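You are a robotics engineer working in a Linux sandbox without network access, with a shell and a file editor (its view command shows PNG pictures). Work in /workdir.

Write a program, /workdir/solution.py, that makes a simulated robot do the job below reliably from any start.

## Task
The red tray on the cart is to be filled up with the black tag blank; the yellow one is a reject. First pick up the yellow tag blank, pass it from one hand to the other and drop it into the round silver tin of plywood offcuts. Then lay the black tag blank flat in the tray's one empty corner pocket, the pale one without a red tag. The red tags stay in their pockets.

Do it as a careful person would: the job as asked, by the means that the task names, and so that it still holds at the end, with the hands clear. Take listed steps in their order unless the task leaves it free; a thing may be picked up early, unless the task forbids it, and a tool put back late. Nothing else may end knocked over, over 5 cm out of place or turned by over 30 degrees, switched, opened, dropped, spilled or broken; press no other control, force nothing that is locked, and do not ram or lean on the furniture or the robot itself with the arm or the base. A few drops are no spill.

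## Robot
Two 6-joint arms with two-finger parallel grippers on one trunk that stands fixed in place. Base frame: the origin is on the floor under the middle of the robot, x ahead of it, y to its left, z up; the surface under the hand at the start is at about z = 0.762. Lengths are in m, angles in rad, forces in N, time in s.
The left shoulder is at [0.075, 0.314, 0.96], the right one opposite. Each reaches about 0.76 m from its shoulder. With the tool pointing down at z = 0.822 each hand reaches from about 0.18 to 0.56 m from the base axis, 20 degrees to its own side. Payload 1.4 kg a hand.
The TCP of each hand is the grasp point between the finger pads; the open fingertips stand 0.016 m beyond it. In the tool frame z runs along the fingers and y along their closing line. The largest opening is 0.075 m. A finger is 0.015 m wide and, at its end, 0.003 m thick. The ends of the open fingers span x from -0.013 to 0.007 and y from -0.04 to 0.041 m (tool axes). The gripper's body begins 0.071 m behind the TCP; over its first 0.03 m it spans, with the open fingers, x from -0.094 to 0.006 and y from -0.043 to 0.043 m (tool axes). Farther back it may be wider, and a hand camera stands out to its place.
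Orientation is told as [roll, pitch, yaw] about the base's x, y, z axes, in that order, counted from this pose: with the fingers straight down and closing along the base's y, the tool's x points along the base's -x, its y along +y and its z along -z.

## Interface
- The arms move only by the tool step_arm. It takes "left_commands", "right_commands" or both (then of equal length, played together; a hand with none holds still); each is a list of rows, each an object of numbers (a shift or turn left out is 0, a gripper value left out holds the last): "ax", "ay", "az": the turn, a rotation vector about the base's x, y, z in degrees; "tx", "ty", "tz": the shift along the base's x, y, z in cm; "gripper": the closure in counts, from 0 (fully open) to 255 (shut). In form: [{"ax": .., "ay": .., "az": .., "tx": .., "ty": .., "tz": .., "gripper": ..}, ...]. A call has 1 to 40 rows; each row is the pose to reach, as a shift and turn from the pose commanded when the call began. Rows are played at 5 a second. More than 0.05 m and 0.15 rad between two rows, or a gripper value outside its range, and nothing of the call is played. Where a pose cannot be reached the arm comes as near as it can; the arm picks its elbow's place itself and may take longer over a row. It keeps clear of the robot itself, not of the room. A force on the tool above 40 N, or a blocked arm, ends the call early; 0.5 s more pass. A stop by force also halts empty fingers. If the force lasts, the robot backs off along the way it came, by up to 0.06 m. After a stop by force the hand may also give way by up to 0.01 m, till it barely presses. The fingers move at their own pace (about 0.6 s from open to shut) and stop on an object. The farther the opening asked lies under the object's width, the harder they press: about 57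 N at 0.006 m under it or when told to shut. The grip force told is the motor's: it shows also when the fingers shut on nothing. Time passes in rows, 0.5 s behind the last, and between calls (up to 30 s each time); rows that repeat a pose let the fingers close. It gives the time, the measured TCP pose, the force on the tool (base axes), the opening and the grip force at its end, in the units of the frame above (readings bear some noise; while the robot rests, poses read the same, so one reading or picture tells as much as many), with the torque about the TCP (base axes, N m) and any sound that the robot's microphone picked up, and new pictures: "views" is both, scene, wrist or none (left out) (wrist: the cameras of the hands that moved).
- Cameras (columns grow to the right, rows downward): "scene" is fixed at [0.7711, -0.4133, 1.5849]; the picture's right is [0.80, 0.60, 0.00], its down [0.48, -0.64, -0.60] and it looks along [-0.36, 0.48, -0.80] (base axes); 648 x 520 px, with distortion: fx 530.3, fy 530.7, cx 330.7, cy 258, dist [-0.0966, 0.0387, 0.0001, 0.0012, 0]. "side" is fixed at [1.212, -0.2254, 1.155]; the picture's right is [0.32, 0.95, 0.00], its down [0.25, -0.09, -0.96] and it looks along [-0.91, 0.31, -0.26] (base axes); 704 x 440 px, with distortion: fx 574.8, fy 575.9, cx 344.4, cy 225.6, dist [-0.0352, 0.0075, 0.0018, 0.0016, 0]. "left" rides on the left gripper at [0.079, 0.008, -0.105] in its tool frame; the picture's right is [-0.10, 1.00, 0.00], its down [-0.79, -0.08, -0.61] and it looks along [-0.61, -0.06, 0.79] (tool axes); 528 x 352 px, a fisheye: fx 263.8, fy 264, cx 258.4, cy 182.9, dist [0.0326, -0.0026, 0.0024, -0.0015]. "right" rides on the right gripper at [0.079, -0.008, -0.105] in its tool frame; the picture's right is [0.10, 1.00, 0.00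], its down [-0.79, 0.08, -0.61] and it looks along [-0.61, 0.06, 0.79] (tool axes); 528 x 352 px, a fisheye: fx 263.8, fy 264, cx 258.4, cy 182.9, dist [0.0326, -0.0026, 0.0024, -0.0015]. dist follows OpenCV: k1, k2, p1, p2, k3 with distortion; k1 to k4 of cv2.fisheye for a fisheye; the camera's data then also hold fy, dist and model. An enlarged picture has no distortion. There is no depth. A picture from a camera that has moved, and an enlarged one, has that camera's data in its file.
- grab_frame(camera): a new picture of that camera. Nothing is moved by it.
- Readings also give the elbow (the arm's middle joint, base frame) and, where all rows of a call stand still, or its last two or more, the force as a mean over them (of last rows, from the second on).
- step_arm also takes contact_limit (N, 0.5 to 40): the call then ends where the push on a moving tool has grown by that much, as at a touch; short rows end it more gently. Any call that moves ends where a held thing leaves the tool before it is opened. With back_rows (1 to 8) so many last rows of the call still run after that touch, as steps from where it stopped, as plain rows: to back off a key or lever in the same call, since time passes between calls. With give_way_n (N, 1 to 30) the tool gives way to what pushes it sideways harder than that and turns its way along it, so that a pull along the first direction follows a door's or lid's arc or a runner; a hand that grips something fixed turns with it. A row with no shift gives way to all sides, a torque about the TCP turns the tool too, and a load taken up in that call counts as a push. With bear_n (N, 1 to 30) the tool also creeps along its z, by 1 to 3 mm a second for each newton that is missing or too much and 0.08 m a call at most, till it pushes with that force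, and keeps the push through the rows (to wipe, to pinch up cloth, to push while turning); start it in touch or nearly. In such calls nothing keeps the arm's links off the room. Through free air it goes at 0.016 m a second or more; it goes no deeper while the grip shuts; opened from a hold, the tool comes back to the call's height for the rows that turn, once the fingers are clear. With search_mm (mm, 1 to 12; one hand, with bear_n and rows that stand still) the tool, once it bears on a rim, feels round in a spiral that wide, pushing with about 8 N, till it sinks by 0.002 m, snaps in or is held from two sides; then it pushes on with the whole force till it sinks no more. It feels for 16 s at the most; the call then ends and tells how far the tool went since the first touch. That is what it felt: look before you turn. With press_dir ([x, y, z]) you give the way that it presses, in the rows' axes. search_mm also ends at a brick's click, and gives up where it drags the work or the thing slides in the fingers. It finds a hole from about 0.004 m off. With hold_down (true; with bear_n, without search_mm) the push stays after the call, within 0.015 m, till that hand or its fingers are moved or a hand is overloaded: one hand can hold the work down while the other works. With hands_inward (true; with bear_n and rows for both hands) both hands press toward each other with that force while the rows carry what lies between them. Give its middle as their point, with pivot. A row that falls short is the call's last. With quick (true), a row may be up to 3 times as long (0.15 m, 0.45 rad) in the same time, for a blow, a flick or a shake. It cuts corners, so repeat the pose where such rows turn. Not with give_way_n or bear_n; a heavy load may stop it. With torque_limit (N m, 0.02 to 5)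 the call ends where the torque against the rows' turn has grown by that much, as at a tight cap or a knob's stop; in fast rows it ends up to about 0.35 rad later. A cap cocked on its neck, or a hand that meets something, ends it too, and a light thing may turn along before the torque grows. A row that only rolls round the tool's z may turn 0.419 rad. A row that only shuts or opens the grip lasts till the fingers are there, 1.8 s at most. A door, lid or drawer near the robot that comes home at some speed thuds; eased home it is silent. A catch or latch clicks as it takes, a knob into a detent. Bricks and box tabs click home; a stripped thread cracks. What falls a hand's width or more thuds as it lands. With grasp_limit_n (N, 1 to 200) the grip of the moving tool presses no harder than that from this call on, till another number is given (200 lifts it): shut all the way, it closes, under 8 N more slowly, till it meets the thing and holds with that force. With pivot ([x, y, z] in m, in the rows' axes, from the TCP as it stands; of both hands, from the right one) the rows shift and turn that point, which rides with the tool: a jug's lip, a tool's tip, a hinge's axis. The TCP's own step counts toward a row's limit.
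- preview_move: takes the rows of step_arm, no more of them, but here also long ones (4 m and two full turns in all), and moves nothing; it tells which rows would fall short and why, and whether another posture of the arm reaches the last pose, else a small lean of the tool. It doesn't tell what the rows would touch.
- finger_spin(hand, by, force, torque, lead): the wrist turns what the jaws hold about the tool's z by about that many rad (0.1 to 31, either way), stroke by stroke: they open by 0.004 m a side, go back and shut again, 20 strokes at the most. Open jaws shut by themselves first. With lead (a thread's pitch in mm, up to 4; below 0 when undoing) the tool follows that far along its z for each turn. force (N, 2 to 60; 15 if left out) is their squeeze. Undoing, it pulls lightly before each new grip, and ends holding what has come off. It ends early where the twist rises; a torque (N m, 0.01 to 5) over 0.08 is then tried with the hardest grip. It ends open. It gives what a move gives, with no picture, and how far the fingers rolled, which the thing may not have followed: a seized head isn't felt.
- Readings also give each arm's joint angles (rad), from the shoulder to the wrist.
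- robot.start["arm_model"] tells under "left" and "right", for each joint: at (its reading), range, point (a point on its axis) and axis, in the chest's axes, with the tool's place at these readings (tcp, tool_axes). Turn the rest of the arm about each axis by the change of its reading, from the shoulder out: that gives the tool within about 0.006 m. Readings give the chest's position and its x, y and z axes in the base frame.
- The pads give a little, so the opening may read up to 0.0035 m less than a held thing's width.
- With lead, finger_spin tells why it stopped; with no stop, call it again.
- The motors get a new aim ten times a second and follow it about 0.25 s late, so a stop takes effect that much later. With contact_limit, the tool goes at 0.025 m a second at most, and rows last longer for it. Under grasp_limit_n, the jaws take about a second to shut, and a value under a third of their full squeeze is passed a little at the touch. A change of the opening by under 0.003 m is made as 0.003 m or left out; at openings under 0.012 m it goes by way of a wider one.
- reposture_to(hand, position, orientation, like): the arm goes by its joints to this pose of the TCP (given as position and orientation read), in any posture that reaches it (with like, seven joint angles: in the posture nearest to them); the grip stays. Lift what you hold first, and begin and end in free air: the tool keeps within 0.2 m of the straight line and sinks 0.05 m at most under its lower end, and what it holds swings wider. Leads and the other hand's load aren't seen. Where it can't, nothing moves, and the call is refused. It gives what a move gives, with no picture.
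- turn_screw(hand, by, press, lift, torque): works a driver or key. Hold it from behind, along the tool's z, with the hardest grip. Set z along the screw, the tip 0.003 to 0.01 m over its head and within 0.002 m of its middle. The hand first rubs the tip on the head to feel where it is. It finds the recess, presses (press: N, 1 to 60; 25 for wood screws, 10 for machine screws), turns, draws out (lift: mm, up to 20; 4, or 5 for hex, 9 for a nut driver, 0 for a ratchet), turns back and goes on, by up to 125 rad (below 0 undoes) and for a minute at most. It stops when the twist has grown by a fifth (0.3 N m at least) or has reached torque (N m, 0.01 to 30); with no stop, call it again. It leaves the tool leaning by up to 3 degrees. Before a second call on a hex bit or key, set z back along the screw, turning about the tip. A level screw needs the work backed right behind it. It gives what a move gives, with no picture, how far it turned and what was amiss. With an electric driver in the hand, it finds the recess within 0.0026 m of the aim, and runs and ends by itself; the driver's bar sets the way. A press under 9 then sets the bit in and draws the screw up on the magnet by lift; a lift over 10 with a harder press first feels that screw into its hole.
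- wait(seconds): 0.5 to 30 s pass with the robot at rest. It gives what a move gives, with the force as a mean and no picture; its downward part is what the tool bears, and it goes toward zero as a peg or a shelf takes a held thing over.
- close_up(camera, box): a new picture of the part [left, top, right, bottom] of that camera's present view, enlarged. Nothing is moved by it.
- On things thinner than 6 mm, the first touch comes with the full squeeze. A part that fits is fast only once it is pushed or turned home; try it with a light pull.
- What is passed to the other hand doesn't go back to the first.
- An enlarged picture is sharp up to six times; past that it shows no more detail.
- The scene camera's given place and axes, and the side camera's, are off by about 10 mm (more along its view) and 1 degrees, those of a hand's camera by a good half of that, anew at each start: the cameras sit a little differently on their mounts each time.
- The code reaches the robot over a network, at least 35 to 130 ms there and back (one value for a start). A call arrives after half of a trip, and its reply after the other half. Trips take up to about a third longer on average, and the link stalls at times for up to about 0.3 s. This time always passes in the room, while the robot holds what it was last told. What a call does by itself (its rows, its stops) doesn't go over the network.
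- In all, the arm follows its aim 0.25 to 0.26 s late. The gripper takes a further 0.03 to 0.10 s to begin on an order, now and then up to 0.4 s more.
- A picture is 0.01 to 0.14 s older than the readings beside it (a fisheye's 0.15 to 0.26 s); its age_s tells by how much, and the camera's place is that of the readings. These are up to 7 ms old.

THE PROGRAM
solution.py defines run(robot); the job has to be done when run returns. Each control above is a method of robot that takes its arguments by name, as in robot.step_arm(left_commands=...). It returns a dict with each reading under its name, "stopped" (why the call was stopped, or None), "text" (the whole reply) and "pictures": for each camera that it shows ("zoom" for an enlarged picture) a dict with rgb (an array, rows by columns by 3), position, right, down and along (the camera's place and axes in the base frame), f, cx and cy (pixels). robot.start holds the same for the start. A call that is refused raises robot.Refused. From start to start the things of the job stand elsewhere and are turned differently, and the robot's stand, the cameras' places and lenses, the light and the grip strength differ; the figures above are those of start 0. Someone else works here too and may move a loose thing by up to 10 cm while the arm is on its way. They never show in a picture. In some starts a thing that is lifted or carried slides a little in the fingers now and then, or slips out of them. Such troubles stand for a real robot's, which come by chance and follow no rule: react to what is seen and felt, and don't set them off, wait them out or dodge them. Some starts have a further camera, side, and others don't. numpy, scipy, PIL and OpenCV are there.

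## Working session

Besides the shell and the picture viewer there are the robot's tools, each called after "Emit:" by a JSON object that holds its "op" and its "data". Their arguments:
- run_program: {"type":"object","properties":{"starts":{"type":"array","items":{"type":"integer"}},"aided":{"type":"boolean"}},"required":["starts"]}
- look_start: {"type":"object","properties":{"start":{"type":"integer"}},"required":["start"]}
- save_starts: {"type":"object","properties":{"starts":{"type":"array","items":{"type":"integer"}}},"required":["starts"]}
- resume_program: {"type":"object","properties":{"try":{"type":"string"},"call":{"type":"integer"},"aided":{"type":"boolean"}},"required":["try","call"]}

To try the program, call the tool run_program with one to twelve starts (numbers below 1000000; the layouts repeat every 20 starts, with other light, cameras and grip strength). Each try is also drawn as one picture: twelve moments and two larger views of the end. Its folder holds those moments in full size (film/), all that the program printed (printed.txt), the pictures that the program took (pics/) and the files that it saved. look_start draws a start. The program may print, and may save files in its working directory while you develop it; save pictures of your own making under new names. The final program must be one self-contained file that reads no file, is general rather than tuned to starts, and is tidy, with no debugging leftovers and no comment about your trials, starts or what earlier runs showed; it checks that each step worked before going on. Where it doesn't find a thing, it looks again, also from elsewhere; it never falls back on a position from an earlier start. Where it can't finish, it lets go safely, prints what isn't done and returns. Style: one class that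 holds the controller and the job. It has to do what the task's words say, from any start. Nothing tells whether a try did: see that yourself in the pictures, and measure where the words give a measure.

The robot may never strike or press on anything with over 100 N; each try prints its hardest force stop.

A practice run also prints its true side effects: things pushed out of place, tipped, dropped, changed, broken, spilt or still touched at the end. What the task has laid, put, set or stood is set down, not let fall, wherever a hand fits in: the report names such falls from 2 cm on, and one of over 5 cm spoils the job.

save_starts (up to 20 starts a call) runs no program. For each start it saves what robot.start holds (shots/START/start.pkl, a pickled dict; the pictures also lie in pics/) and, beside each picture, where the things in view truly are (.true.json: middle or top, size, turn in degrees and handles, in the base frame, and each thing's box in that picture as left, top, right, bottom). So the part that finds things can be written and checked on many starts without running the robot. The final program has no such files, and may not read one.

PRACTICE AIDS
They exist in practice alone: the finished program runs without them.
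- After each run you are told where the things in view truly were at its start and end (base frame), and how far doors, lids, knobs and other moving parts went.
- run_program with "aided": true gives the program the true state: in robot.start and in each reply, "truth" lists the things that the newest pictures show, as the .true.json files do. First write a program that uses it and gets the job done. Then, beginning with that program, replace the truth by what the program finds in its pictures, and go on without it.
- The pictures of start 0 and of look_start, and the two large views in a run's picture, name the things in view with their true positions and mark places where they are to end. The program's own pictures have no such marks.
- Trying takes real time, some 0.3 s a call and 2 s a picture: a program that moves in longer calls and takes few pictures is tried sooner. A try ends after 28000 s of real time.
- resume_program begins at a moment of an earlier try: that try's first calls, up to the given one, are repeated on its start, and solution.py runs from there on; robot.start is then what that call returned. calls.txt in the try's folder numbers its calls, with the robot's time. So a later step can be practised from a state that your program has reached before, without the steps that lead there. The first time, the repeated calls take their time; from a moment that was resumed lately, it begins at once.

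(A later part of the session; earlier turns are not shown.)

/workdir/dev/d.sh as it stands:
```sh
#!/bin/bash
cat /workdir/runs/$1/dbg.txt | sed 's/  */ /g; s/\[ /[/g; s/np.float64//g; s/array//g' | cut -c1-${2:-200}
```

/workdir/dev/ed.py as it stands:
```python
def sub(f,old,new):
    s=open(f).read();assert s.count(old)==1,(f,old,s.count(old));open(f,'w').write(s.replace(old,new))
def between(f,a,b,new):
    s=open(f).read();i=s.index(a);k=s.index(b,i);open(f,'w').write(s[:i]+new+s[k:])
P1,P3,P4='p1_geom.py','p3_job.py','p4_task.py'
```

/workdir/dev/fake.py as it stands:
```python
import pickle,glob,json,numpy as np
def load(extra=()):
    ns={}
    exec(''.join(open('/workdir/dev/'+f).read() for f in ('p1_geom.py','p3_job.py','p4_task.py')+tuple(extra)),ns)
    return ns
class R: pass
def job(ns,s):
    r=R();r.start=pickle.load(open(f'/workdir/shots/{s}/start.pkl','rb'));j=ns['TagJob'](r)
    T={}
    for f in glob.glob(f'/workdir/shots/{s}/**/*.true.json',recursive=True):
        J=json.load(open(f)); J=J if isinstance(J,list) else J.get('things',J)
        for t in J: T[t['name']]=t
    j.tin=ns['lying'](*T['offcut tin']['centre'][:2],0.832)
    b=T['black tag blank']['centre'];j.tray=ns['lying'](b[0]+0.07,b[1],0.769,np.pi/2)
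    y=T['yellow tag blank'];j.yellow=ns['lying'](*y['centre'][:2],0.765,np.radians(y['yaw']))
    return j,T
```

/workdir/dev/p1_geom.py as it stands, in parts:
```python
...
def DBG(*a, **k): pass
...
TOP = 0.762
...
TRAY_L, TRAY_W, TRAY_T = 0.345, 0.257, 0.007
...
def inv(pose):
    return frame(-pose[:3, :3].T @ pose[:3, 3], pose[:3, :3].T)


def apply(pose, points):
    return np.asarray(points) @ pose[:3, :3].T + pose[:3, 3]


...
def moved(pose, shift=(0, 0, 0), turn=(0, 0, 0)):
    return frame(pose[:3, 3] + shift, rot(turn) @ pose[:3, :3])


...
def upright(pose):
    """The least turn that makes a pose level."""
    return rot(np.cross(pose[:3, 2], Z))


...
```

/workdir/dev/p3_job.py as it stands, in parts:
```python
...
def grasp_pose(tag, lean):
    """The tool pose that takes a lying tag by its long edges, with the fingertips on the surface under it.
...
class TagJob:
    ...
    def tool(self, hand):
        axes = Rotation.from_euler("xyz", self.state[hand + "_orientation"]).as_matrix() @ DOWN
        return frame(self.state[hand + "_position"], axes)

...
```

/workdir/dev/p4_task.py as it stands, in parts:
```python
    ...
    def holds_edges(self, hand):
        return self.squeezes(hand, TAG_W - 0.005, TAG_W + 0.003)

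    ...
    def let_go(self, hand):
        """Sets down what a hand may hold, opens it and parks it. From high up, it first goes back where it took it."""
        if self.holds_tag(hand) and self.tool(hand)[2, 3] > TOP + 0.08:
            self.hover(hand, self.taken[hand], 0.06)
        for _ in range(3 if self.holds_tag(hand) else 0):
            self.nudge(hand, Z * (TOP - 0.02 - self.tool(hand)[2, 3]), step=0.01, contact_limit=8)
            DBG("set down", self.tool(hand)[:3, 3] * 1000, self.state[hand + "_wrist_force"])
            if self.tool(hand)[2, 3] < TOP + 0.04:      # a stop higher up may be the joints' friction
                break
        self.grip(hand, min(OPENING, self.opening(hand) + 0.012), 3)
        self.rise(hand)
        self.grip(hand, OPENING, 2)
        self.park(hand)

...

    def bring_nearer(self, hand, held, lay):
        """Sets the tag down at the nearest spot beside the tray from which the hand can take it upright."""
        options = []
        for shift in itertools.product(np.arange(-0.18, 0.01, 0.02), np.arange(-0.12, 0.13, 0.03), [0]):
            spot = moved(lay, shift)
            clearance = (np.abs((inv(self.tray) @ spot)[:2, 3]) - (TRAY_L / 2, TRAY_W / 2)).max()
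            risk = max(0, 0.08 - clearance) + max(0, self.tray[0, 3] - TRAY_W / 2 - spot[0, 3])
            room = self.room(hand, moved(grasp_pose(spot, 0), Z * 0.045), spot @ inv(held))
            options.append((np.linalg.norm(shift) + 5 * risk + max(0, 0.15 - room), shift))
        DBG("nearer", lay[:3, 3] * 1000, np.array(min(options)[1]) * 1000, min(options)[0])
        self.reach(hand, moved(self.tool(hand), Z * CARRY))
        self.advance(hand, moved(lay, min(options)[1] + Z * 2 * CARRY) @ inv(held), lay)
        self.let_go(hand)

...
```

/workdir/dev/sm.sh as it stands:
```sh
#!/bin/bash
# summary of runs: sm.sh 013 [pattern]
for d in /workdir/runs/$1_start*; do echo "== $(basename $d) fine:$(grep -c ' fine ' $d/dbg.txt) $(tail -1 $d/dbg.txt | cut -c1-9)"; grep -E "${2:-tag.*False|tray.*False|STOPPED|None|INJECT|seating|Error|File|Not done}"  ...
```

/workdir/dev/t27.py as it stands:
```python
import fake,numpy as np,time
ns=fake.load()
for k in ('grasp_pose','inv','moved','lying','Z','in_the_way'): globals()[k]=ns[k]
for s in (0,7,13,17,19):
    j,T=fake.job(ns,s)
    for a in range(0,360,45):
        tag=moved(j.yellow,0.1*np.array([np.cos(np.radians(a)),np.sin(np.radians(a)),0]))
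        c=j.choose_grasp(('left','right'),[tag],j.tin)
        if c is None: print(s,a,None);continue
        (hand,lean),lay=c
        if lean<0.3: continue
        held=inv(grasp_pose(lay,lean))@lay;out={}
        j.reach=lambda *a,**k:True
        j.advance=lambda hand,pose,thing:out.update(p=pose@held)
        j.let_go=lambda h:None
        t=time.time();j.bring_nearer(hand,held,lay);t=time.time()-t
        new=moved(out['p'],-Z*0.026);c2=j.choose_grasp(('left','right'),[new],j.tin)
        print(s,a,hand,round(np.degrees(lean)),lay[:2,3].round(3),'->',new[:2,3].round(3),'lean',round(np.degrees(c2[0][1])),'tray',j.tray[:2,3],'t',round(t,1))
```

```bash
cd /workdir/dev; ./sm.sh 030 'grasp|STOPPED|INJECT|nearer|held lean|set down|Error|Not done|None|tag.*False' 40
```

```text
== 030_start600 fine:0 Done: the
[28|5] grasp ('left', (0.5235987755982988))
[35|8] grasp ('left', (0.5235987755982988))
[59|21] STOPPED stopped in row 5 (left hand): the force on the tool changed by as much as was asked; the commanded pose now lies o
[59|22] set down [638.1 378.3 785.2] [-13.2, -2.1, 0.8]
[68|23] INJECT put far
[68|25] grasp ('left', (0.6108652381980153))
[76|28] grasp ('left', (0.5235987755982988))
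[94|43] held lean 29.957
[94|44] nearer [642.01 378.14 768.1 ] [-100. 0. 0.] 0.1
[104|45] STOPPED stopped in row 7 (left hand): the force on the tool changed by as much as was asked; the commanded pose now lies 
[104|46] set down [541.5 380.3 785. ] [-0.1, -0.9, 0.6]
[113|48] grasp ('left', (0.17453292519943295))
[120|51] grasp ('left', (0.08726646259971647))
[140|70] held lean 5.462
== 030_start607 fine:0 Done: the
[33|5] grasp ('left', (0.4363323129985824))
[39|8] grasp ('left', (0.4363323129985824))
[43|9] tag yellow 236 [0, 0, 0, 0] False 
[52|14] grasp ('left', (0.4363323129985824))
[58|17] grasp None
[64|19] grasp ('left', (0.4363323129985824))
[70|22] grasp ('left', (0.4363323129985824))
[101|43] STOPPED stopped in row 1 (left hand): the force on the tool passed its limit at 40 N (the readings are from after the sto
[102|44] STOPPED stopped in row 1 (left hand): the force on the tool changed by as much as was asked; the commanded pose now lies 
[102|45] set down [605.6 524.1 804.6] [-9.5, -3.8, 0.9]
[104|46] STOPPED stopped in row 1 (left hand): the force on the tool changed by as much as was asked; the commanded pose now lies 
[104|47] set down [596.8 520.7 791.4] [-21.3, -10.7, -1.7]
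[111|48] INJECT put far
[111|50] grasp ('left', (0.4363323129985824))
[118|53] grasp ('left', (0.4363323129985824))
[141|72] held lean 25.57
[141|73] nearer [586. 515.66 771.47] [-60. -30. 0.] 0.067
[149|74] STOPPED stopped in row 6 (left hand): the force on the tool changed by as much as was asked; the commanded pose now lies 
[149|75] set down [527.2 490.2 788.3] [-5.0, -3.0, 1.0]
[158|77] grasp ('left', (0.17453292519943295))
[164|80] grasp ('left', (0.17453292519943295))
[170|81] tag yellow 236 [0, 0, 0, 0] False 
[189|101] held lean 10.413
[195|103] STOPPED stopped in row 9 (left hand): the held thing left the tool; the commanded pose is now the measured one time_s: 1
[204|105] grasp ('left', (0.08726646259971647))
[211|108] grasp ('left', (0.08726646259971647))
[216|109] tag yellow 236 [0, 0, 0, 0] False 
[238|133] held lean 5.453
== 030_start613 fine:0 Not done:
[28|5] grasp ('left', (0.6981317007977318))
[34|8] grasp ('left', (0.6981317007977318))
[37|9] tag yellow 236 [0, 0, 0, 0] False 
[37|11] tag yellow 173 [0, 66, 45, 62] False [172, 173, 87]
[46|13] grasp ('left', (0.6981317007977318))
[51|16] grasp ('left', (0.6981317007977318))
[76|29] STOPPED stopped in row 5 (left hand): the force on the tool changed by as much as was asked; the commanded pose now lies o
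[76|30] set down [522.2 643.3 776.8] [0.2, 0.6, 0.4]
[86|31] INJECT put far
[86|32] sighting yellow None
[86|33] sighting yellow None
[96|34] sighting yellow None
[104|35] sighting yellow None
[115|36] sighting yellow None
[126|37] sighting yellow None
[132|38] sighting yellow None
[138|39] sighting yellow None
 grasp, tag, _ = self.approach("yellow", [taker] if taker else HANDS)
 raise RuntimeError(f"the {colour} tag blank was not found within reach")
RuntimeError: the yellow tag blank was not found within reach
Not done: the yellow tag blank is not in the tin and the black tag blank is not in its pocket (the yellow tag blank was not found 
== 030_start617 fine:0 Done: the
[28|5] grasp ('left', (0.6981317007977318))
[35|8] grasp ('left', (0.6981317007977318))
[59|21] STOPPED stopped in row 4 (left hand): the force on the tool changed by as much as was asked; the commanded pose now lies o
[59|22] set down [628.2 526.7 790.2] [-0.7, 0.4, 0.7]
[68|23] INJECT put far
[68|25] grasp ('left', (0.5235987755982988))
[76|28] grasp ('left', (0.6981317007977318))
[98|43] held lean 40.563
[98|44] nearer [631.74 535.36 775.47] [-140. 0. 0.] 0.14
[108|45] STOPPED stopped in row 6 (left hand): the force on the tool changed by as much as was asked; the commanded pose now lies 
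[108|46] set down [493.1 532.5 790.9] [-0.4, 0.3, 1.4]
[117|48] grasp ('left', (0.0))
[124|51] grasp ('left', (0.08726646259971647))
[153|81] held lean 5.304
== 030_start619 fine:0 Done: the
[31|5] grasp ('left', (0.5235987755982988))
[38|8] grasp ('left', (0.5235987755982988))
[61|21] STOPPED stopped in row 3 (left hand): the force on the tool changed by as much as was asked; the commanded pose now lies o
[61|22] set down [645.4 248.8 792.5] [3.2, -0.7, 0.3]
[71|23] INJECT put far
[71|25] grasp ('left', (0.6108652381980153))
[81|28] grasp ('left', (0.5235987755982988))
[98|43] held lean 29.906
[98|44] nearer [648.09 245.33 769.29] [-100. 0. 0.] 0.1
[107|45] STOPPED stopped in row 5 (left hand): the force on the tool changed by as much as was asked; the commanded pose now lies 
[107|46] set down [544.6 248.2 784. ] [-1.6, 0.0, 1.1]
[117|48] grasp ('left', (0.17453292519943295))
[124|51] grasp ('left', (0.08726646259971647))
[146|72] held lean 5.564
== 030_start621 fine:0 Done: the
[31|5] grasp ('left', (0.0))
[37|8] grasp ('left', (0.0))
[57|31] held lean -0.104
[65|34] INJECT pinch fails
[83|36] INJECT pinch fails
[109|37] STOPPED stopped in row 9 (left hand): the force on the tool changed by as much as was asked; the commanded pose now lies 
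[109|38] set down [401.9 496.8 780. ] [0.5, 0.5, 1.4]
[118|40] grasp ('left', (0.0))
[124|43] grasp ('left', (0.0))
[142|64] held lean 0.877
== 030_start622 fine:0 [123|50] 
[30|5] grasp ('left', (0.0))
[37|8] grasp ('left', (0.0))
[54|27] held lean -0.479
 self.rise(hand, 0.96); self.park(hand); raise RuntimeError('INJECT tin not found')
RuntimeError: INJECT tin not found
Not done: the yellow tag blank is not in the tin and the black tag blank is not in its pocket (INJECT tin not found).
[120|45] STOPPED stopped in row 18 (right hand): the force on the tool changed by as much as was asked; the commanded pose now lie
[120|46] set down [416.3 -57.6 806.1] [0.5, 0.9, -2.7]
[122|47] STOPPED stopped in row 4 (right hand): the force on the tool changed by as much as was asked; the commanded pose now lies
[122|48] set down [424.6 -51.1 802. ] [0.2, 1.1, -2.6]
[123|49] STOPPED stopped in row 3 (right hand): the force on the tool changed by as much as was asked; the commanded pose now lies
[123|50] set down [428.2 -48.6 800.3] [1.6, 1.4, -3.0]
== 030_start633 fine:0 Done: the
[28|5] grasp ('left', (0.6108652381980153))
[34|8] grasp ('left', (0.6108652381980153))
[60|21] grasp ('left', (0.6108652381980153))
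[66|24] grasp ('left', (0.6108652381980153))
[93|37] STOPPED stopped in row 2 (left hand): the force on the tool changed by as much as was asked; the commanded pose now lies o
[93|38] set down [604.3 600.7 802.2] [2.1, 1.7, -0.4]
[94|39] STOPPED stopped in row 1 (left hand): the force on the tool changed by as much as was asked; the commanded pose now lies o
[94|40] set down [604.2 600.3 801.4] [0.0, -0.3, 0.0]
[102|41] INJECT put far
[102|43] grasp ('left', (0.6981317007977318))
[110|46] grasp ('left', (0.6108652381980153))
[121|51] STOPPED stopped in row 1 (left hand): the force on the tool passed its limit at 40 N (the readings are from after the sto
[130|53] grasp ('left', (0.6981317007977318))
[137|56] grasp ('left', (0.6108652381980153))
[140|57] tag yellow 236 [2, 49, 0, 48] False 
[145|61] tag yellow 236 [0, 42, 8, 1] False 
[164|77] held lean 34.836
[164|78] nearer [606.41 603.08 761.33] [-160. -60. 0.] 0.171
[175|79] STOPPED stopped in row 5 (left hand): the force on the tool changed by as much as was asked; the commanded pose now lies 
[175|80] set down [447.4 545.6 777. ] [0.1, -1.1, -1.0]
[183|82] grasp ('left', (0.0))
[189|85] grasp ('left', (0.0))
[208|102] held lean 0.19
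```

View /workdir/runs/030_start613/film.png

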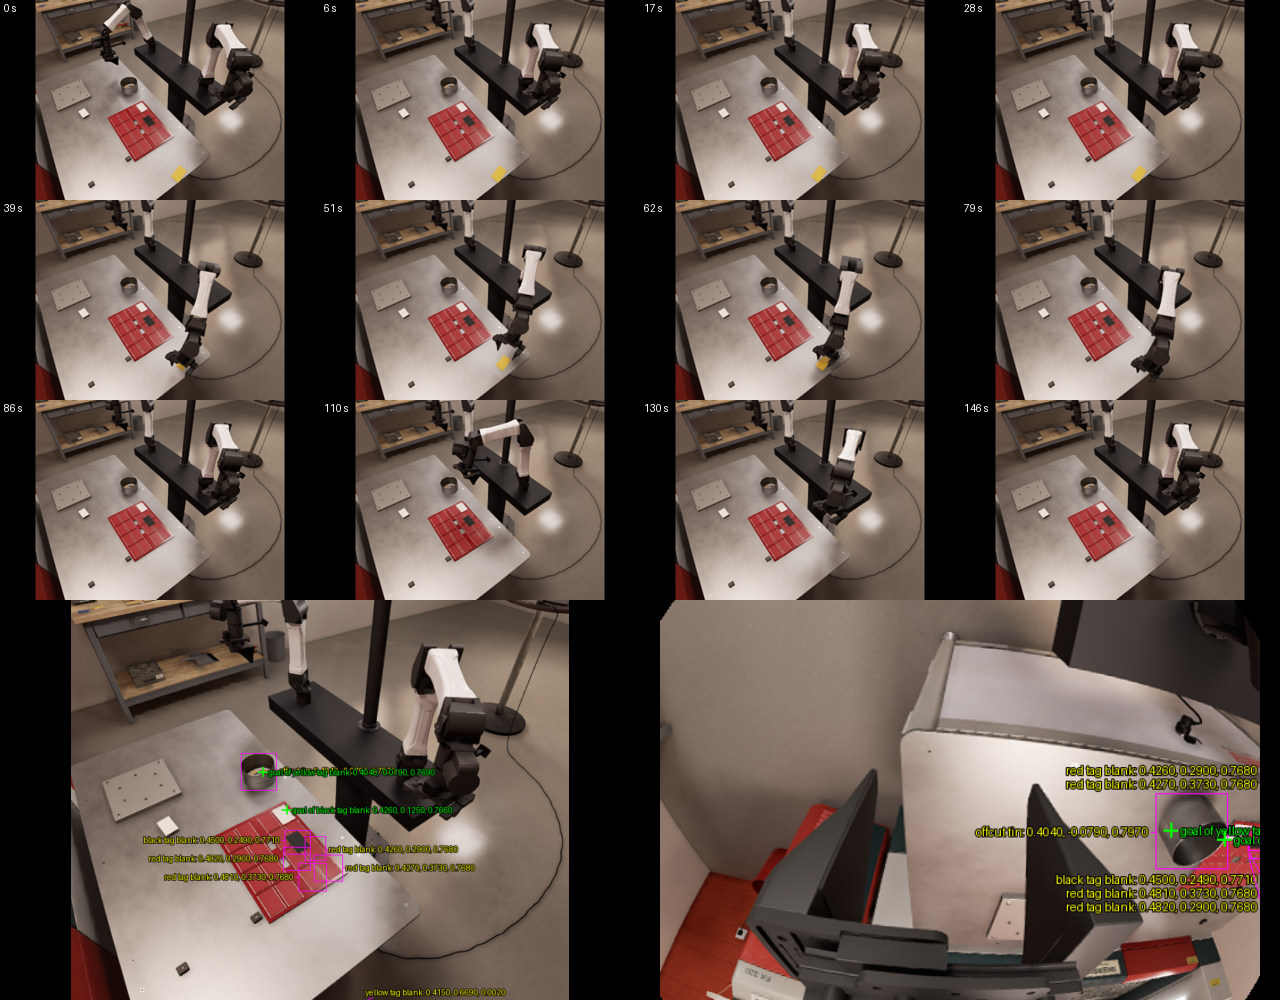

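```bash
cd /workdir/dev && ./d.sh 030_start613 170 | sed -n 12,34p; echo; ./d.sh 030_start633 420 | sed -n 44,56p; echo;  ./d.sh 030_start607 420 | sed -n 38,50p; ./d.sh 030_start607 300 | sed -n 98,112p
```

```text
[37|11] tag yellow 173 [0, 66, 45, 62] False [172, 173, 87]
[46|12] sighting yellow [462. 570. 765.]
[46|13] grasp ('left', (0.6981317007977318))
[51|14] seek 3
[51|15] tag yellow 236 [45, 73, 45, 73] True [236, 236, 215]
[51|16] grasp ('left', (0.6981317007977318))
[54|17] tag yellow 236 [45, 73, 45, 73] True 
[54|18] close in 0.045 [-1.46 0.28 1.03] [-0.15 0. 0.1 ]
[58|19] tag yellow 236 [45, 73, 45, 73] True 
[58|20] close in 0.016 [-1.02 2.74 2.44] [0.02 -0.17 0.31]
[62|21] tag yellow 236 [45, 73, 45, 73] True 
[62|22] close in 0.004 [0.19 -0.46 -0.12] [-0.2 0.08 0.09]
[62|23] down [0.02 -0.44 -4.11] [-0.2 0.08 0.09] 0.0 [-0.2, -1.1, 1.5]
[64|24] tag yellow 236 [45, 73, 45, 73] True 
[64|25] down [1.57 0.57 0.46] [0.13 -0.35 0.07] 0.0 [-2.5, -0.9, 2.6]
[66|26] tag yellow 186 [45, 53, 45, 43] True [186, 0, 186, 43, 69, 186, 85, 112, 71, 42, 78, 95, 78, 0, 71]
[66|27] gripped 0.045 [0.2, -1.3, 1.8]
[70|28] tag yellow 185 [45, 53, 45, 42] True [185, 0, 185, 50, 160, 80, 133, 79, 64, 0, 80, 91, 185, 0, 67]
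[76|29] STOPPED stopped in row 5 (left hand): the force on the tool changed by as much as was asked; the commanded pose now lies on the row's line, as far along as the to
left_position: [0.5222, 0.6433, 0.7768]
left_orientation: [0.026, -0.665, 0.195]
left_wrist_force: [0.2, 0.6, 0.4]
left_ft_torque: [-0.06, 0.02, 0.01]

left_finger_force: 52.7
left_joint angles: [-0.527, 1.283, 0.0, 0.562, 0.714, 1.419, -0.253]
left_elbow: [0.2962
[93|38] set down [604.3 600.7 802.2] [2.1, 1.7, -0.4]
[94|39] STOPPED stopped in row 1 (left hand): the force on the tool changed by as much as was asked; the commanded pose now lies on the row's line, as far along as the tool got time_s: 93.6
left_position: [0.6042, 0.6003, 0.8014]
left_orientation: [0.017, -0.597, 0.225]
left_wrist_force: [0.0, -0.3, 0.0]
left_ft_torque: [0.04, -0.05, 0.02]
left_grip_width: 0.0448
left_finger_force: 53.0
left_joint angles: [-0.527, 1.285, 0.0, 0.562, 0.714, 1.421, -0.251]
left_elbow: [0.296

[86|37] down [-2.86 -0.62 -0.57] [-0.37 1.07 0.09] 4.342 [4.5, 2.0, 1.5]
[87|38] tag yellow 236 [45, 73, 45, 73] True 
[87|39] down [-2.66 -0.54 -0.7 ] [-0.56 1.49 0.1 ] 6.412 [6.5, 2.8, 4.2]
[90|40] tag yellow 191 [45, 52, 45, 49] True [191, 191, 191, 0, 191, 86, 191, 191, 0, 191, 89, 191, 191, 0, 84]
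[90|41] gripped 0.045 [1.8, 0.4, 4.0]
[95|42] tag yellow 189 [45, 51, 45, 48] True [189, 189, 189, 0, 189, 85, 189, 189, 0, 83, 83, 189, 189, 0, 81]
[101|43] STOPPED stopped in row 1 (left hand): the force on the tool passed its limit at 40 N (the readings are from after the stop); the commanded pose is now the measured one time_s: 101.3
left_position: [0.5998, 0.5212, 0.7962]
left_orientation: [0.02, -0.482, -0.372]
left_wrist_force: [-12.9, -5.7, -3.1]
left_ft_torque: [-0.06, 0.01, 0.03]
left_grip_width: 0.0448
left_finger_force: 60.3
[141|73] nearer [586. 515.66 771.47] [-60. -30. 0.] 0.067
[149|74] STOPPED stopped in row 6 (left hand): the force on the tool changed by as much as was asked; the commanded pose now lies on the row's line, as far along as the tool got time_s: 148.6
left_position: [0.5272, 0.4902, 0.7883]
left_orientation: [0.082, -0.524, -0.401]
left_wrist_force: [-5.0, -3.0, 1.0]
left_ft_torque: [0.12, -0.01, 0.06]
left_grip_width: 0.0448
left_finger_force: 59.8
left_joint angles: [-0.435, 0.812, 0.0, 1.499, 0.403, 1.251, -0.744]
left_elbow: [0.
[149|75] set down [527.2 490.2 788.3] [-5.0, -3.0, 1.0]
[158|76] sighting yellow [534. 468. 765.]
[158|77] grasp ('left', (0.17453292519943295))
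[164|78] seek 3
[164|79] tag yellow 236 [45, 73, 45, 73] True [150, 163, 236]
```

```bash
cd /workdir/dev && ./d.sh 030_start633 200 | grep -A22 'INJECT put far'; echo; ./d.sh 030_start607 250 | grep -B3 -A22 'held lean 10'; grep -n -B6 -A2 '12[01]\.[0-9]' ../runs/030_start633/calls.txt | cut -c1-260 | head -30
```

```text
[102|41] INJECT put far
[102|42] sighting yellow [606. 612. 765.]
[102|43] grasp ('left', (0.6981317007977318))
[110|44] seek 3
[110|45] tag yellow 236 [45, 73, 45, 73] True [236, 236, 236]
[110|46] grasp ('left', (0.6108652381980153))
[115|47] tag yellow 236 [45, 73, 45, 73] True 
[115|48] close in 0.045 [-0.66 2.05 4.55] [-0.14 -0.06 -0.06]
[118|49] tag yellow 236 [45, 73, 45, 73] True 
[118|50] close in 0.016 [-0.63 2.06 -0.45] [-0.13 -0.32 0.26]
[121|51] STOPPED stopped in row 1 (left hand): the force on the tool passed its limit at 40 N (the readings are from after the stop); the commanded pose is now the measured one time_s: 120.7
left_position: [0.6049, 0.6032, 0.7794]
left_orientation: [0.024, -0.592, 0.227]
left_wrist_force: [-11.1, -6.0, 0.5]
left_ft_torque: [0.05, -0.1, 0.02]
left_grip_width: 0.0577
left_finger_force: 0.0
left_joint angles: [-0.529, 1.335, 0.0, 0.545, 0.684, 1.428, -0.251]
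left_elbow: [0.29
[130|52] sighting yellow [606. 612. 765.]
[130|53] grasp ('left', (0.6981317007977318))
[137|54] seek 3
[137|55] tag yellow 236 [45, 73, 45, 73] True [236, 236, 236]

[186|98] tag yellow 192 [45, 52, 45, 50] True [192, 192, 192, 93, 192, 84, 192, 192, 85, 192, 88, 192, 192, 91, 81]
[186|99] gripped 0.045 [0.3, -0.7, 1.3]
[189|100] tag yellow 191 [45, 52, 45, 49] True [191, 191, 191, 48, 191, 86, 191, 191, 88, 86, 85, 191, 191, 119, 191]
[189|101] held lean 10.413
[189|102] meeting [0.4 -0.05 0.88] 1
[195|103] STOPPED stopped in row 9 (left hand): the held thing left the tool; the commanded pose is now the measured one time_s: 194.9
left_position: [0.5375, 0.3062, 0.8658]
left_orientation: [-0.251, -0.133, 0.031]
left_wrist_force: [1.6, 0.9, 1.4]
left_ft_torque: [-0.03, 0.0, 0.01]
left_grip_width: 0.0
left_finger_force: 45.8
left_joint angles: [-0.096, 0.984, 0.0, 0.831, 1.21, 1.311, -0.066]
left_elbow: [0.299, 0.
[204|104] sighting yellow [538. 342. 765.]
[204|105] grasp ('left', (0.08726646259971647))
[211|106] seek 3
[211|107] tag yellow 236 [45, 73, 45, 73] True [236, 156, 236]
[211|108] grasp ('left', (0.08726646259971647))
[216|109] tag yellow 236 [0, 0, 0, 0] False 
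[216|110] seek 2
[216|111] tag yellow 236 [45, 73, 45, 73] True [236, 236]
[216|112] close in 0.045 [-24.3 0.54 -34.24] [0.28 6.27 0.27]
[218|113] tag yellow 236 [45, 73, 45, 73] True 
[218|114] close in 0.045 [-2.45 2.82 -5.41] [0.34 0.52 0.29]
[221|115] tag yellow 236 [45, 73, 45, 73] True 
91-91 115.8 s step_arm
92-92 116.7 s step_arm
93-93 117.5 s step_arm
94-94 117.6 s close_up
95-95 118.8 s step_arm
96-96 119.6 s step_arm
97:97 120.7 s step_arm
98-98 122.5 s step_arm
99-99 123.7 s step_arm
```

View /workdir/runs/030_start607/film.png

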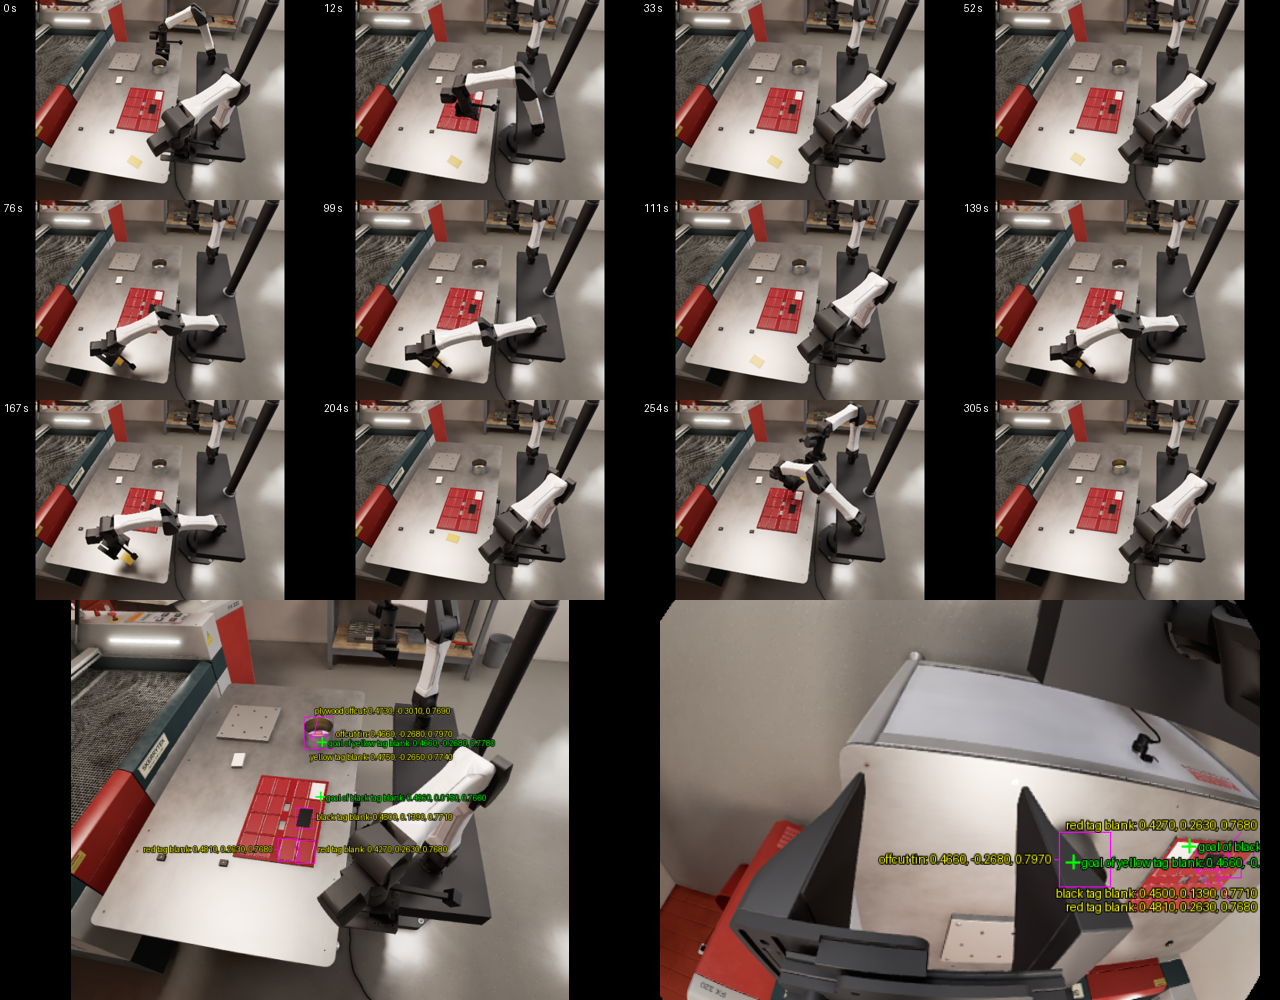

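```bash
cd /workdir/dev
for d in ../runs/030_*; do echo $d; grep 'gets to' $d/dbg.txt | sed 's/  */ /g; s/\[ /[/g' | cut -d' ' -f4- | tr '\n' ';' | cut -c1-330; echo; done
python3 - <<'E'
from ed import *
between(P4,'''    def bring_nearer(self, hand, held, lay):''','''        DBG("nearer"''','''    def bring_nearer(self, hand, held, lay):
        """Sets the tag down at the nearest spot beside the tray from which the hand can take it upright."""
        def clearance(tag):
            return min(0.1, (np.abs((inv(self.tray) @ tag)[:2, 3]) - (TRAY_L / 2, TRAY_W / 2)).max())

        options = []
        for shift in itertools.product(np.arange(-0.18, 0.01, 0.02), np.arange(-0.12, 0.13, 0.03), [0]):
            spot = moved(lay, shift)
            risk = max(0, clearance(lay) - clearance(spot)) + max(0, self.tray[0, 3] - TRAY_W / 2 - spot[0, 3])
            room = self.room(hand, moved(grasp_pose(spot, 0), Z * 0.045), spot @ inv(held))
            options.append((np.linalg.norm(shift) + 5 * risk + max(0, 0.15 - room), shift))
''')
sub(P4,'''            if self.tool(hand)[2, 3] < TOP + 0.04:      # a stop higher up may be the joints' friction
                break
''','''            if self.tool(hand)[2, 3] < TOP + (0.04 if self.holds_edges(hand) else 0.07):
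                break                   # a stop higher up may be the joints' friction
''')
E
python3 t27.py
```

```text
../runs/030_start600
[-1.48 -2.07 1.55] [-0.2 -0.2 0.3];[1.2 0.74 -2.54] [-0.3 -0.2 0.4];[-0.06 -0.9 -0.05] [-0.3 -0.3 0.5];[1.25 -0.13 -1.05] [-0.6 -0.1 0.6];[-1.29 -0.15 -0.96] [-0.6 -0.1 0.7];

../runs/030_start607
[0.17 -0.47 0.52] [-0.1 -0.3 -0.1];[0.48 0.79 1.64] [-0.1 -0.4 -0.1];[-0.01 -0.99 0.88] [-0.2 -0.5 -0.2];[-0.16 0.54 -0.51] [-0.2 -0.6 0.1];[-0.85 -0.71 -0.25] [-0.2 -0.7 0.1];

../runs/030_start613

../runs/030_start617
[0.26 -0.76 0.19] [-0.3 -0.2 0.2];[0.63 0.67 0.1 ] [-0.4 -0.3 0.3];[-0.21 0.48 0.2 ] [-0.5 -0.5 0.2];[-0.35 0.21 -0.92] [-0.5 -0.5 0.3];[-0.49 -0.87 -1.7 ] [-0.6 -0.6 0.3];

../runs/030_start619
[0.7 -0.07 1.32] [-0.3 -0.2 0.2];[-0.46 -0.96 -0.14] [-0.4 -0.3 0.2];[-1.67 -1.17 -1.98] [-0.4 -0.3 0.2];[1.75 1.46 1.69] [-0.7 -0.3 0.4];[-0.91 -1.03 -1.01] [-0.8 -0.4 0.5];

../runs/030_start621
[0.61 -0.8 1.33] [-0.1 -0.4 0. ];[0.18 0.05 -0.6 ] [-0.1 -0.5 0. ];[0.24 -0.8 -0.86] [-0.2 -0.8 0.1];[0.16 1.53 0.16] [-0.2 -0.9 0.1];[-0.12 0.1 -0.59] [-0.2 -1. 0.1];

../runs/030_start622
[-0.75 -1.18 -0.2 ] [0. -0.4 0. ];[0.02 1.13 0.06] [-0.1 -0.5 -0.1];[-1.27 -1.3 2.3 ] [-0.1 -0.6 -0.1];[-0.38 -0.02 0.63] [-0.2 -0.7 -0.1];[-0.38 -0.79 -0.76] [-0.2 -0.7 -0.1];

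../runs/030_start633
[1.23 -0.74 0.03] [-0.3 -0.3 0.3];[0.37 0.9 1.86] [-0.7 -0.2 0.5];[-0.16 0.2 -1.33] [-0.8 -0.3 0.6];[-0.32 -0.7 -0.35] [-0.9 -0.4 0.6];[-1.28 -0.79 -1.02] [-1. -0.5 0.7];

0 0 left 30 [0.638 0.376] -> [0.538 0.376] lean 0 tray [0.52 0.14] t 0.5
0 45 left 25 [0.609 0.447] -> [0.529 0.417] lean 0 tray [0.52 0.14] t 0.5
0 315 left 20 [0.609 0.305] -> [0.529 0.305] lean 0 tray [0.52 0.14] t 0.4
7 0 left 25 [0.585 0.493] -> [0.505 0.493] lean 0 tray [0.52  0.139] t 0.5
7 45 left 25 [0.556 0.564] -> [0.476 0.564] lean 0 tray [0.52  0.139] t 0.5
13 0 left 35 [0.602 0.6  ] -> [0.462 0.54 ] lean 0 tray [0.52  0.249] t 0.7
13 45 left 40 [0.573 0.671] -> [0.433 0.581] lean 0 tray [0.52  0.249] t 0.8
13 90 left 30 [0.502 0.7  ] -> [0.422 0.61 ] lean 0 tray [0.52  0.249] t 0.7
13 315 left 20 [0.573 0.529] -> [0.473 0.529] lean 0 tray [0.52  0.249] t 0.6
17 0 left 40 [0.628 0.517] -> [0.488 0.517] lean 0 tray [0.57  0.284] t 0.7
17 45 left 40 [0.599 0.588] -> [0.459 0.558] lean 0 tray [0.57  0.284] t 0.7
17 90 left 25 [0.528 0.617] -> [0.468 0.557] lean 0 tray [0.57  0.284] t 0.6
17 315 left 25 [0.599 0.446] -> [0.519 0.446] lean 0 tray [0.57  0.284] t 0.5
19 0 left 30 [0.65  0.246] -> [0.53  0.246] lean 0 tray [ 0.62  -0.015] t 0.6
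19 45 left 25 [0.621 0.317] -> [0.541 0.317] lean 0 tray [ 0.62  -0.015] t 0.5
19 315 left 25 [0.621 0.175] -> [0.521 0.175] lean 0 tray [ 0.62  -0.015] t 0.6
```

```bash
cd /workdir/dev && cat > t28.py <<'E'
import glob,pickle,sys,numpy as np,fake
np.set_printoptions(precision=2,suppress=True,linewidth=200)
ns=fake.load();inv,apply=ns['inv'],ns['apply']
tips=np.array([(x,y*.023,.016) for x in (-.004,.006) for y in (-1,1)])
for d in sorted(sum([glob.glob('/workdir/runs/'+a+'*') for a in sys.argv[1:]],[])):
    try: L=pickle.load(open(d+'/log.pkl','rb'))[0]
    except: continue
    out=[]
    for i,(a,k,s) in enumerate(L):
        if a and a[0]=='gripped':
            for j in (i-1,i+1):
                if j<len(L) and L[j][0][0]=='  tag' and L[j][0][1]=='yellow':
                    v=L[j][1]['view'];h=inv(v['tool'])@L[j][1]['tag']
                    z=apply(inv(h),tips)[:,2]*1000
                    out.append('%s%d lean%3.0f depth L%.1f R%.1f'%('AB'[j>i],j,np.degrees(np.arcsin(-h[2,0])),-min(z[0],z[2]),-min(z[1],z[3])))
    print(d.split('/')[-1],' | '.join(out))
E
python3 t28.py 030 029 028 024 022
```

```text
022_start112 A22 lean  0 depth L0.5 R1.0 | B24 lean  0 depth L0.5 R1.0
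022_start113 A22 lean 16 depth L1.1 R1.2 | B24 lean 16 depth L1.1 R1.3
022_start114 A24 lean -0 depth L0.6 R0.8 | B26 lean -0 depth L0.6 R0.8
022_start115 A24 lean -0 depth L1.1 R0.7 | B26 lean -0 depth L1.1 R0.7
022_start116 A26 lean -0 depth L0.8 R0.7 | B28 lean -0 depth L0.8 R0.7
022_start117 A34 lean 11 depth L0.9 R0.6 | B36 lean 11 depth L1.0 R0.7
022_start118 A34 lean -0 depth L0.8 R0.9 | B36 lean -0 depth L0.7 R0.9
022_start119 A35 lean  5 depth L0.7 R0.7 | B37 lean  5 depth L0.7 R0.7
022_start142 A25 lean -1 depth L0.8 R0.6 | B27 lean -0 depth L0.8 R0.6
022_start145 A18 lean -0 depth L1.5 R1.2 | B20 lean -0 depth L1.5 R1.1
024_start200 A37 lean 20 depth L1.2 R1.1 | B39 lean 20 depth L1.2 R1.1
024_start203 A24 lean  1 depth L0.9 R1.0 | B26 lean  1 depth L0.9 R1.0
024_start206 A18 lean  0 depth L1.1 R1.1 | B20 lean  0 depth L1.1 R1.1
024_start207 A20 lean -0 depth L1.1 R1.3 | B22 lean -0 depth L1.1 R1.2
024_start208 A24 lean -0 depth L0.4 R0.5 | B26 lean -0 depth L0.5 R0.6
024_start210 A35 lean  0 depth L0.7 R0.7 | B37 lean  0 depth L0.7 R0.7
024_start213 A34 lean 15 depth L0.9 R0.6 | B36 lean 15 depth L0.9 R0.6
024_start217 A32 lean 10 depth L1.2 R0.8 | B34 lean 10 depth L1.2 R0.9
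028_start319 A32 lean  4 depth L0.7 R0.8 | B34 lean  4 depth L0.7 R0.8
028_start339 A24 lean  5 depth L0.8 R0.5 | B26 lean  5 depth L0.8 R0.5
028_start359 A26 lean  5 depth L0.7 R0.7 | B28 lean  5 depth L0.7 R0.7
028_start379 A18 lean  5 depth L1.1 R1.1 | B20 lean  5 depth L1.2 R1.1
028_start399 A33 lean 20 depth L1.1 R1.0 | B35 lean 20 depth L1.1 R0.9
028_start419 A26 lean  6 depth L1.2 R1.2 | B28 lean  6 depth L1.2 R1.2
029_start319 A26 lean  6 depth L0.7 R0.4 | B28 lean  6 depth L0.7 R0.3
029_start339 A24 lean  6 depth L0.8 R0.6 | B26 lean  6 depth L0.7 R0.5
029_start419 A29 lean 25 depth L1.0 R1.2 | B31 lean 25 depth L1.0 R1.1
029_start439 A26 lean  5 depth L1.1 R1.0 | B28 lean  6 depth L1.2 R1.0
029_start459 A29 lean 20 depth L1.4 R1.2 | B31 lean 20 depth L1.4 R1.2
029_start479 A34 lean 26 depth L1.0 R0.8 | B36 lean 26 depth L1.0 R0.8
029_start499 A26 lean  6 depth L1.2 R1.1 | B28 lean  6 depth L1.3 R1.1
029_start519 A43 lean 26 depth L1.3 R1.3 | B45 lean 26 depth L1.2 R1.2
030_start600 A18 lean 30 depth L1.3 R1.2 | B20 lean 30 depth L1.3 R1.1 | A40 lean 30 depth L1.4 R1.3 | B42 lean 30 depth L1.3 R1.2 | A67 lean  5 depth L1.2 R1.2 | B69 lean  5 depth L1.2 R1.1
030_start607 A40 lean 26 depth L1.6 R1.4 | B42 lean 26 depth L1.4 R1.2 | A69 lean 26 depth L1.4 R1.3 | B71 lean 26 depth L1.3 R1.2 | A98 lean 10 depth L0.6 R0.7 | B100 lean 10 depth L0.5 R0.4 | A130 lean  5 depth L0.8 R1.2 | B132 lean  5 depth L0.7 R1.1
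030_start613 A26 lean 40 depth L1.7 R1.6 | B28 lean 40 depth L1.7 R1.6
030_start617 A18 lean 40 depth L1.8 R1.6 | B20 lean 40 depth L1.8 R1.6 | A40 lean 41 depth L1.3 R1.6 | B42 lean 41 depth L1.3 R1.6 | A78 lean  5 depth L1.2 R1.0 | B80 lean  5 depth L1.2 R1.0
030_start619 A18 lean 30 depth L1.2 R1.0 | B20 lean 30 depth L1.1 R1.0 | A40 lean 30 depth L1.2 R1.2 | B42 lean 30 depth L1.2 R1.1 | A69 lean  5 depth L0.9 R0.6 | B71 lean  6 depth L0.9 R0.5
030_start621 A28 lean -0 depth L0.6 R0.7 | B30 lean -0 depth L0.6 R0.7 | A61 lean  1 depth L0.9 R1.1 | B63 lean  1 depth L1.0 R1.2
030_start622 A24 lean -1 depth L1.0 R1.0 | B26 lean -0 depth L1.0 R1.0
030_start633 A18 lean 35 depth L1.4 R1.4 | A34 lean 35 depth L1.5 R1.5 | B36 lean 35 depth L1.5 R1.5 | A74 lean 35 depth L1.4 R1.3 | B76 lean 35 depth L1.4 R1.3 | A99 lean  0 depth L0.9 R1.1 | B101 lean  0 depth L0.8 R1.1
```

```bash
cd /workdir/dev && ./d.sh 030_start607 200 | grep -B14 'held lean 10' | grep -E 'down|close|gripped'; ./d.sh 029_start319 200 | head -30 | grep -E 'down|close|gripped';  ./d.sh 024_start208 200 | head -28 | grep -E 'down|close|gripped'; ./d.sh 030_start607 200 | grep -B14 'held lean 5' | grep -E 'down|close|gripped'; python3 show.py s=420 030_start607:97,98,100,130 
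```

```text
[175|88] close in 0.016 [-0.49 0.35 -3.32] [-0.33 0.36 0.04]
[180|90] close in 0.004 [-1.18 -0.85 3.42] [-0.07 0.28 -0.03]
[180|91] down [-0.89 -0.75 -0.57] [-0.07 0.28 -0.03] 0.0 [10.3, 2.6, -0.1]
[181|93] down [-0.92 -0.78 -0.56] [-0.02 0.29 -0.03] 2.068 [6.2, 2.2, 1.7]
[182|95] down [-0.88 -0.77 -0.6 ] [-0.03 0.29 -0.02] 4.129 [5.9, 2.5, 2.4]
[183|97] down [-0.9 -0.76 -0.57] [-0.05 0.31 -0.03] 6.233 [7.9, 2.9, 3.9]
[186|99] gripped 0.045 [0.3, -0.7, 1.3]
[36|10] close in 0.045 [-1.95 -1.99 -2.98] [-0.39 0.13 0.36]
[40|12] close in 0.016 [-2.31 0.91 -3.3 ] [0.38 0.22 -0.17]
[44|14] close in 0.004 [0.25 1.07 1.19] [0.22 -0.09 -0.03]
[44|15] down [0.37 0.99 -2.81] [0.22 -0.09 -0.03] 0.0 [-8.2, 1.2, -0.2]
[45|17] down [-2.93 0.94 -6.14] [0.24 0.6 0.06] 4.307 [6.2, 0.0, 0.0]
[46|19] down [-0.35 0.81 -0.44] [0.18 0.73 0.08] 0.0 [7.9, -0.8, 1.6]
[47|21] down [-0.33 0.81 -0.46] [0.17 0.79 0.07] 1.944 [8.8, -1.0, 2.0]
[48|23] down [-0.31 0.8 -0.47] [0.15 0.8 0.07] 3.901 [9.8, -1.1, 2.7]
[49|25] down [-0.31 0.8 -0.47] [0.17 0.81 0.07] 5.873 [9.8, -1.6, 2.7]
[52|27] gripped 0.045 [5.9, -1.2, 3.4]
[34|10] close in 0.045 [-1.98 0.31 -1.81] [0.05 1.38 -0.28]
[36|12] close in 0.016 [-2.06 1.31 0.83] [0.13 0.3 0.08]
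[38|14] close in 0.004 [0.57 1.46 -0.46] [0.14 -0.37 0.07]
[38|15] down [0.31 1.32 -4.45] [0.14 -0.37 0.07] 0.0 [0.7, 0.7, 1.9]
[40|17] down [0.65 1.51 -0.97] [0.15 -0.39 0.06] 0.0 [2.4, 2.3, 1.9]
[40|19] down [0.66 1.53 -0.98] [0.17 -0.38 0.06] 2.472 [-2.2, -2.1, 4.3]
[41|21] down [0.65 1.53 -0.96] [0.18 -0.39 0.05] 4.947 [-3.2, -2.5, 3.9]
[42|23] down [0.66 1.54 -0.94] [0.19 -0.38 0.04] 7.403 [-3.3, -3.0, 5.6]
[45|25] gripped 0.045 [0.6, 1.5, 4.5]
[226|119] down [1.03 -0.62 -2.08] [0.09 -0.21 0.02] 0.0 [-5.8, -1.8, -0.8]
[227|121] down [-0.28 -0.85 -2.4 ] [0.07 -0.01 0.01] 3.576 [2.3, -0.1, 0.6]
[228|123] down [-1.14 -0.99 -0.57] [0.08 0.11 0.01] 0.0 [4.1, 0.9, 0.8]
[229|125] down [-1.13 -0.98 -0.57] [0.09 0.11 0.02] 2.065 [-0.3, -0.4, 3.2]
[230|127] down [-1.13 -1. -0.55] [0.13 0.12 0.01] 4.135 [0.9, -0.3, 2.7]
[231|129] down [-1.12 -0.98 -0.55] [0.09 0.13 -0. ] 6.183 [0.1, -1.2, 3.7]
[234|131] gripped 0.045 [5.6, 0.4, 4.9]Traceback (most recent call last):
  File "/workdir/dev/show.py", line 29, in <module>
    for v in ([k['view']] if 'view' in k else k['views']):
                                              ~^^^^^^^^^
KeyError: 'views'
```

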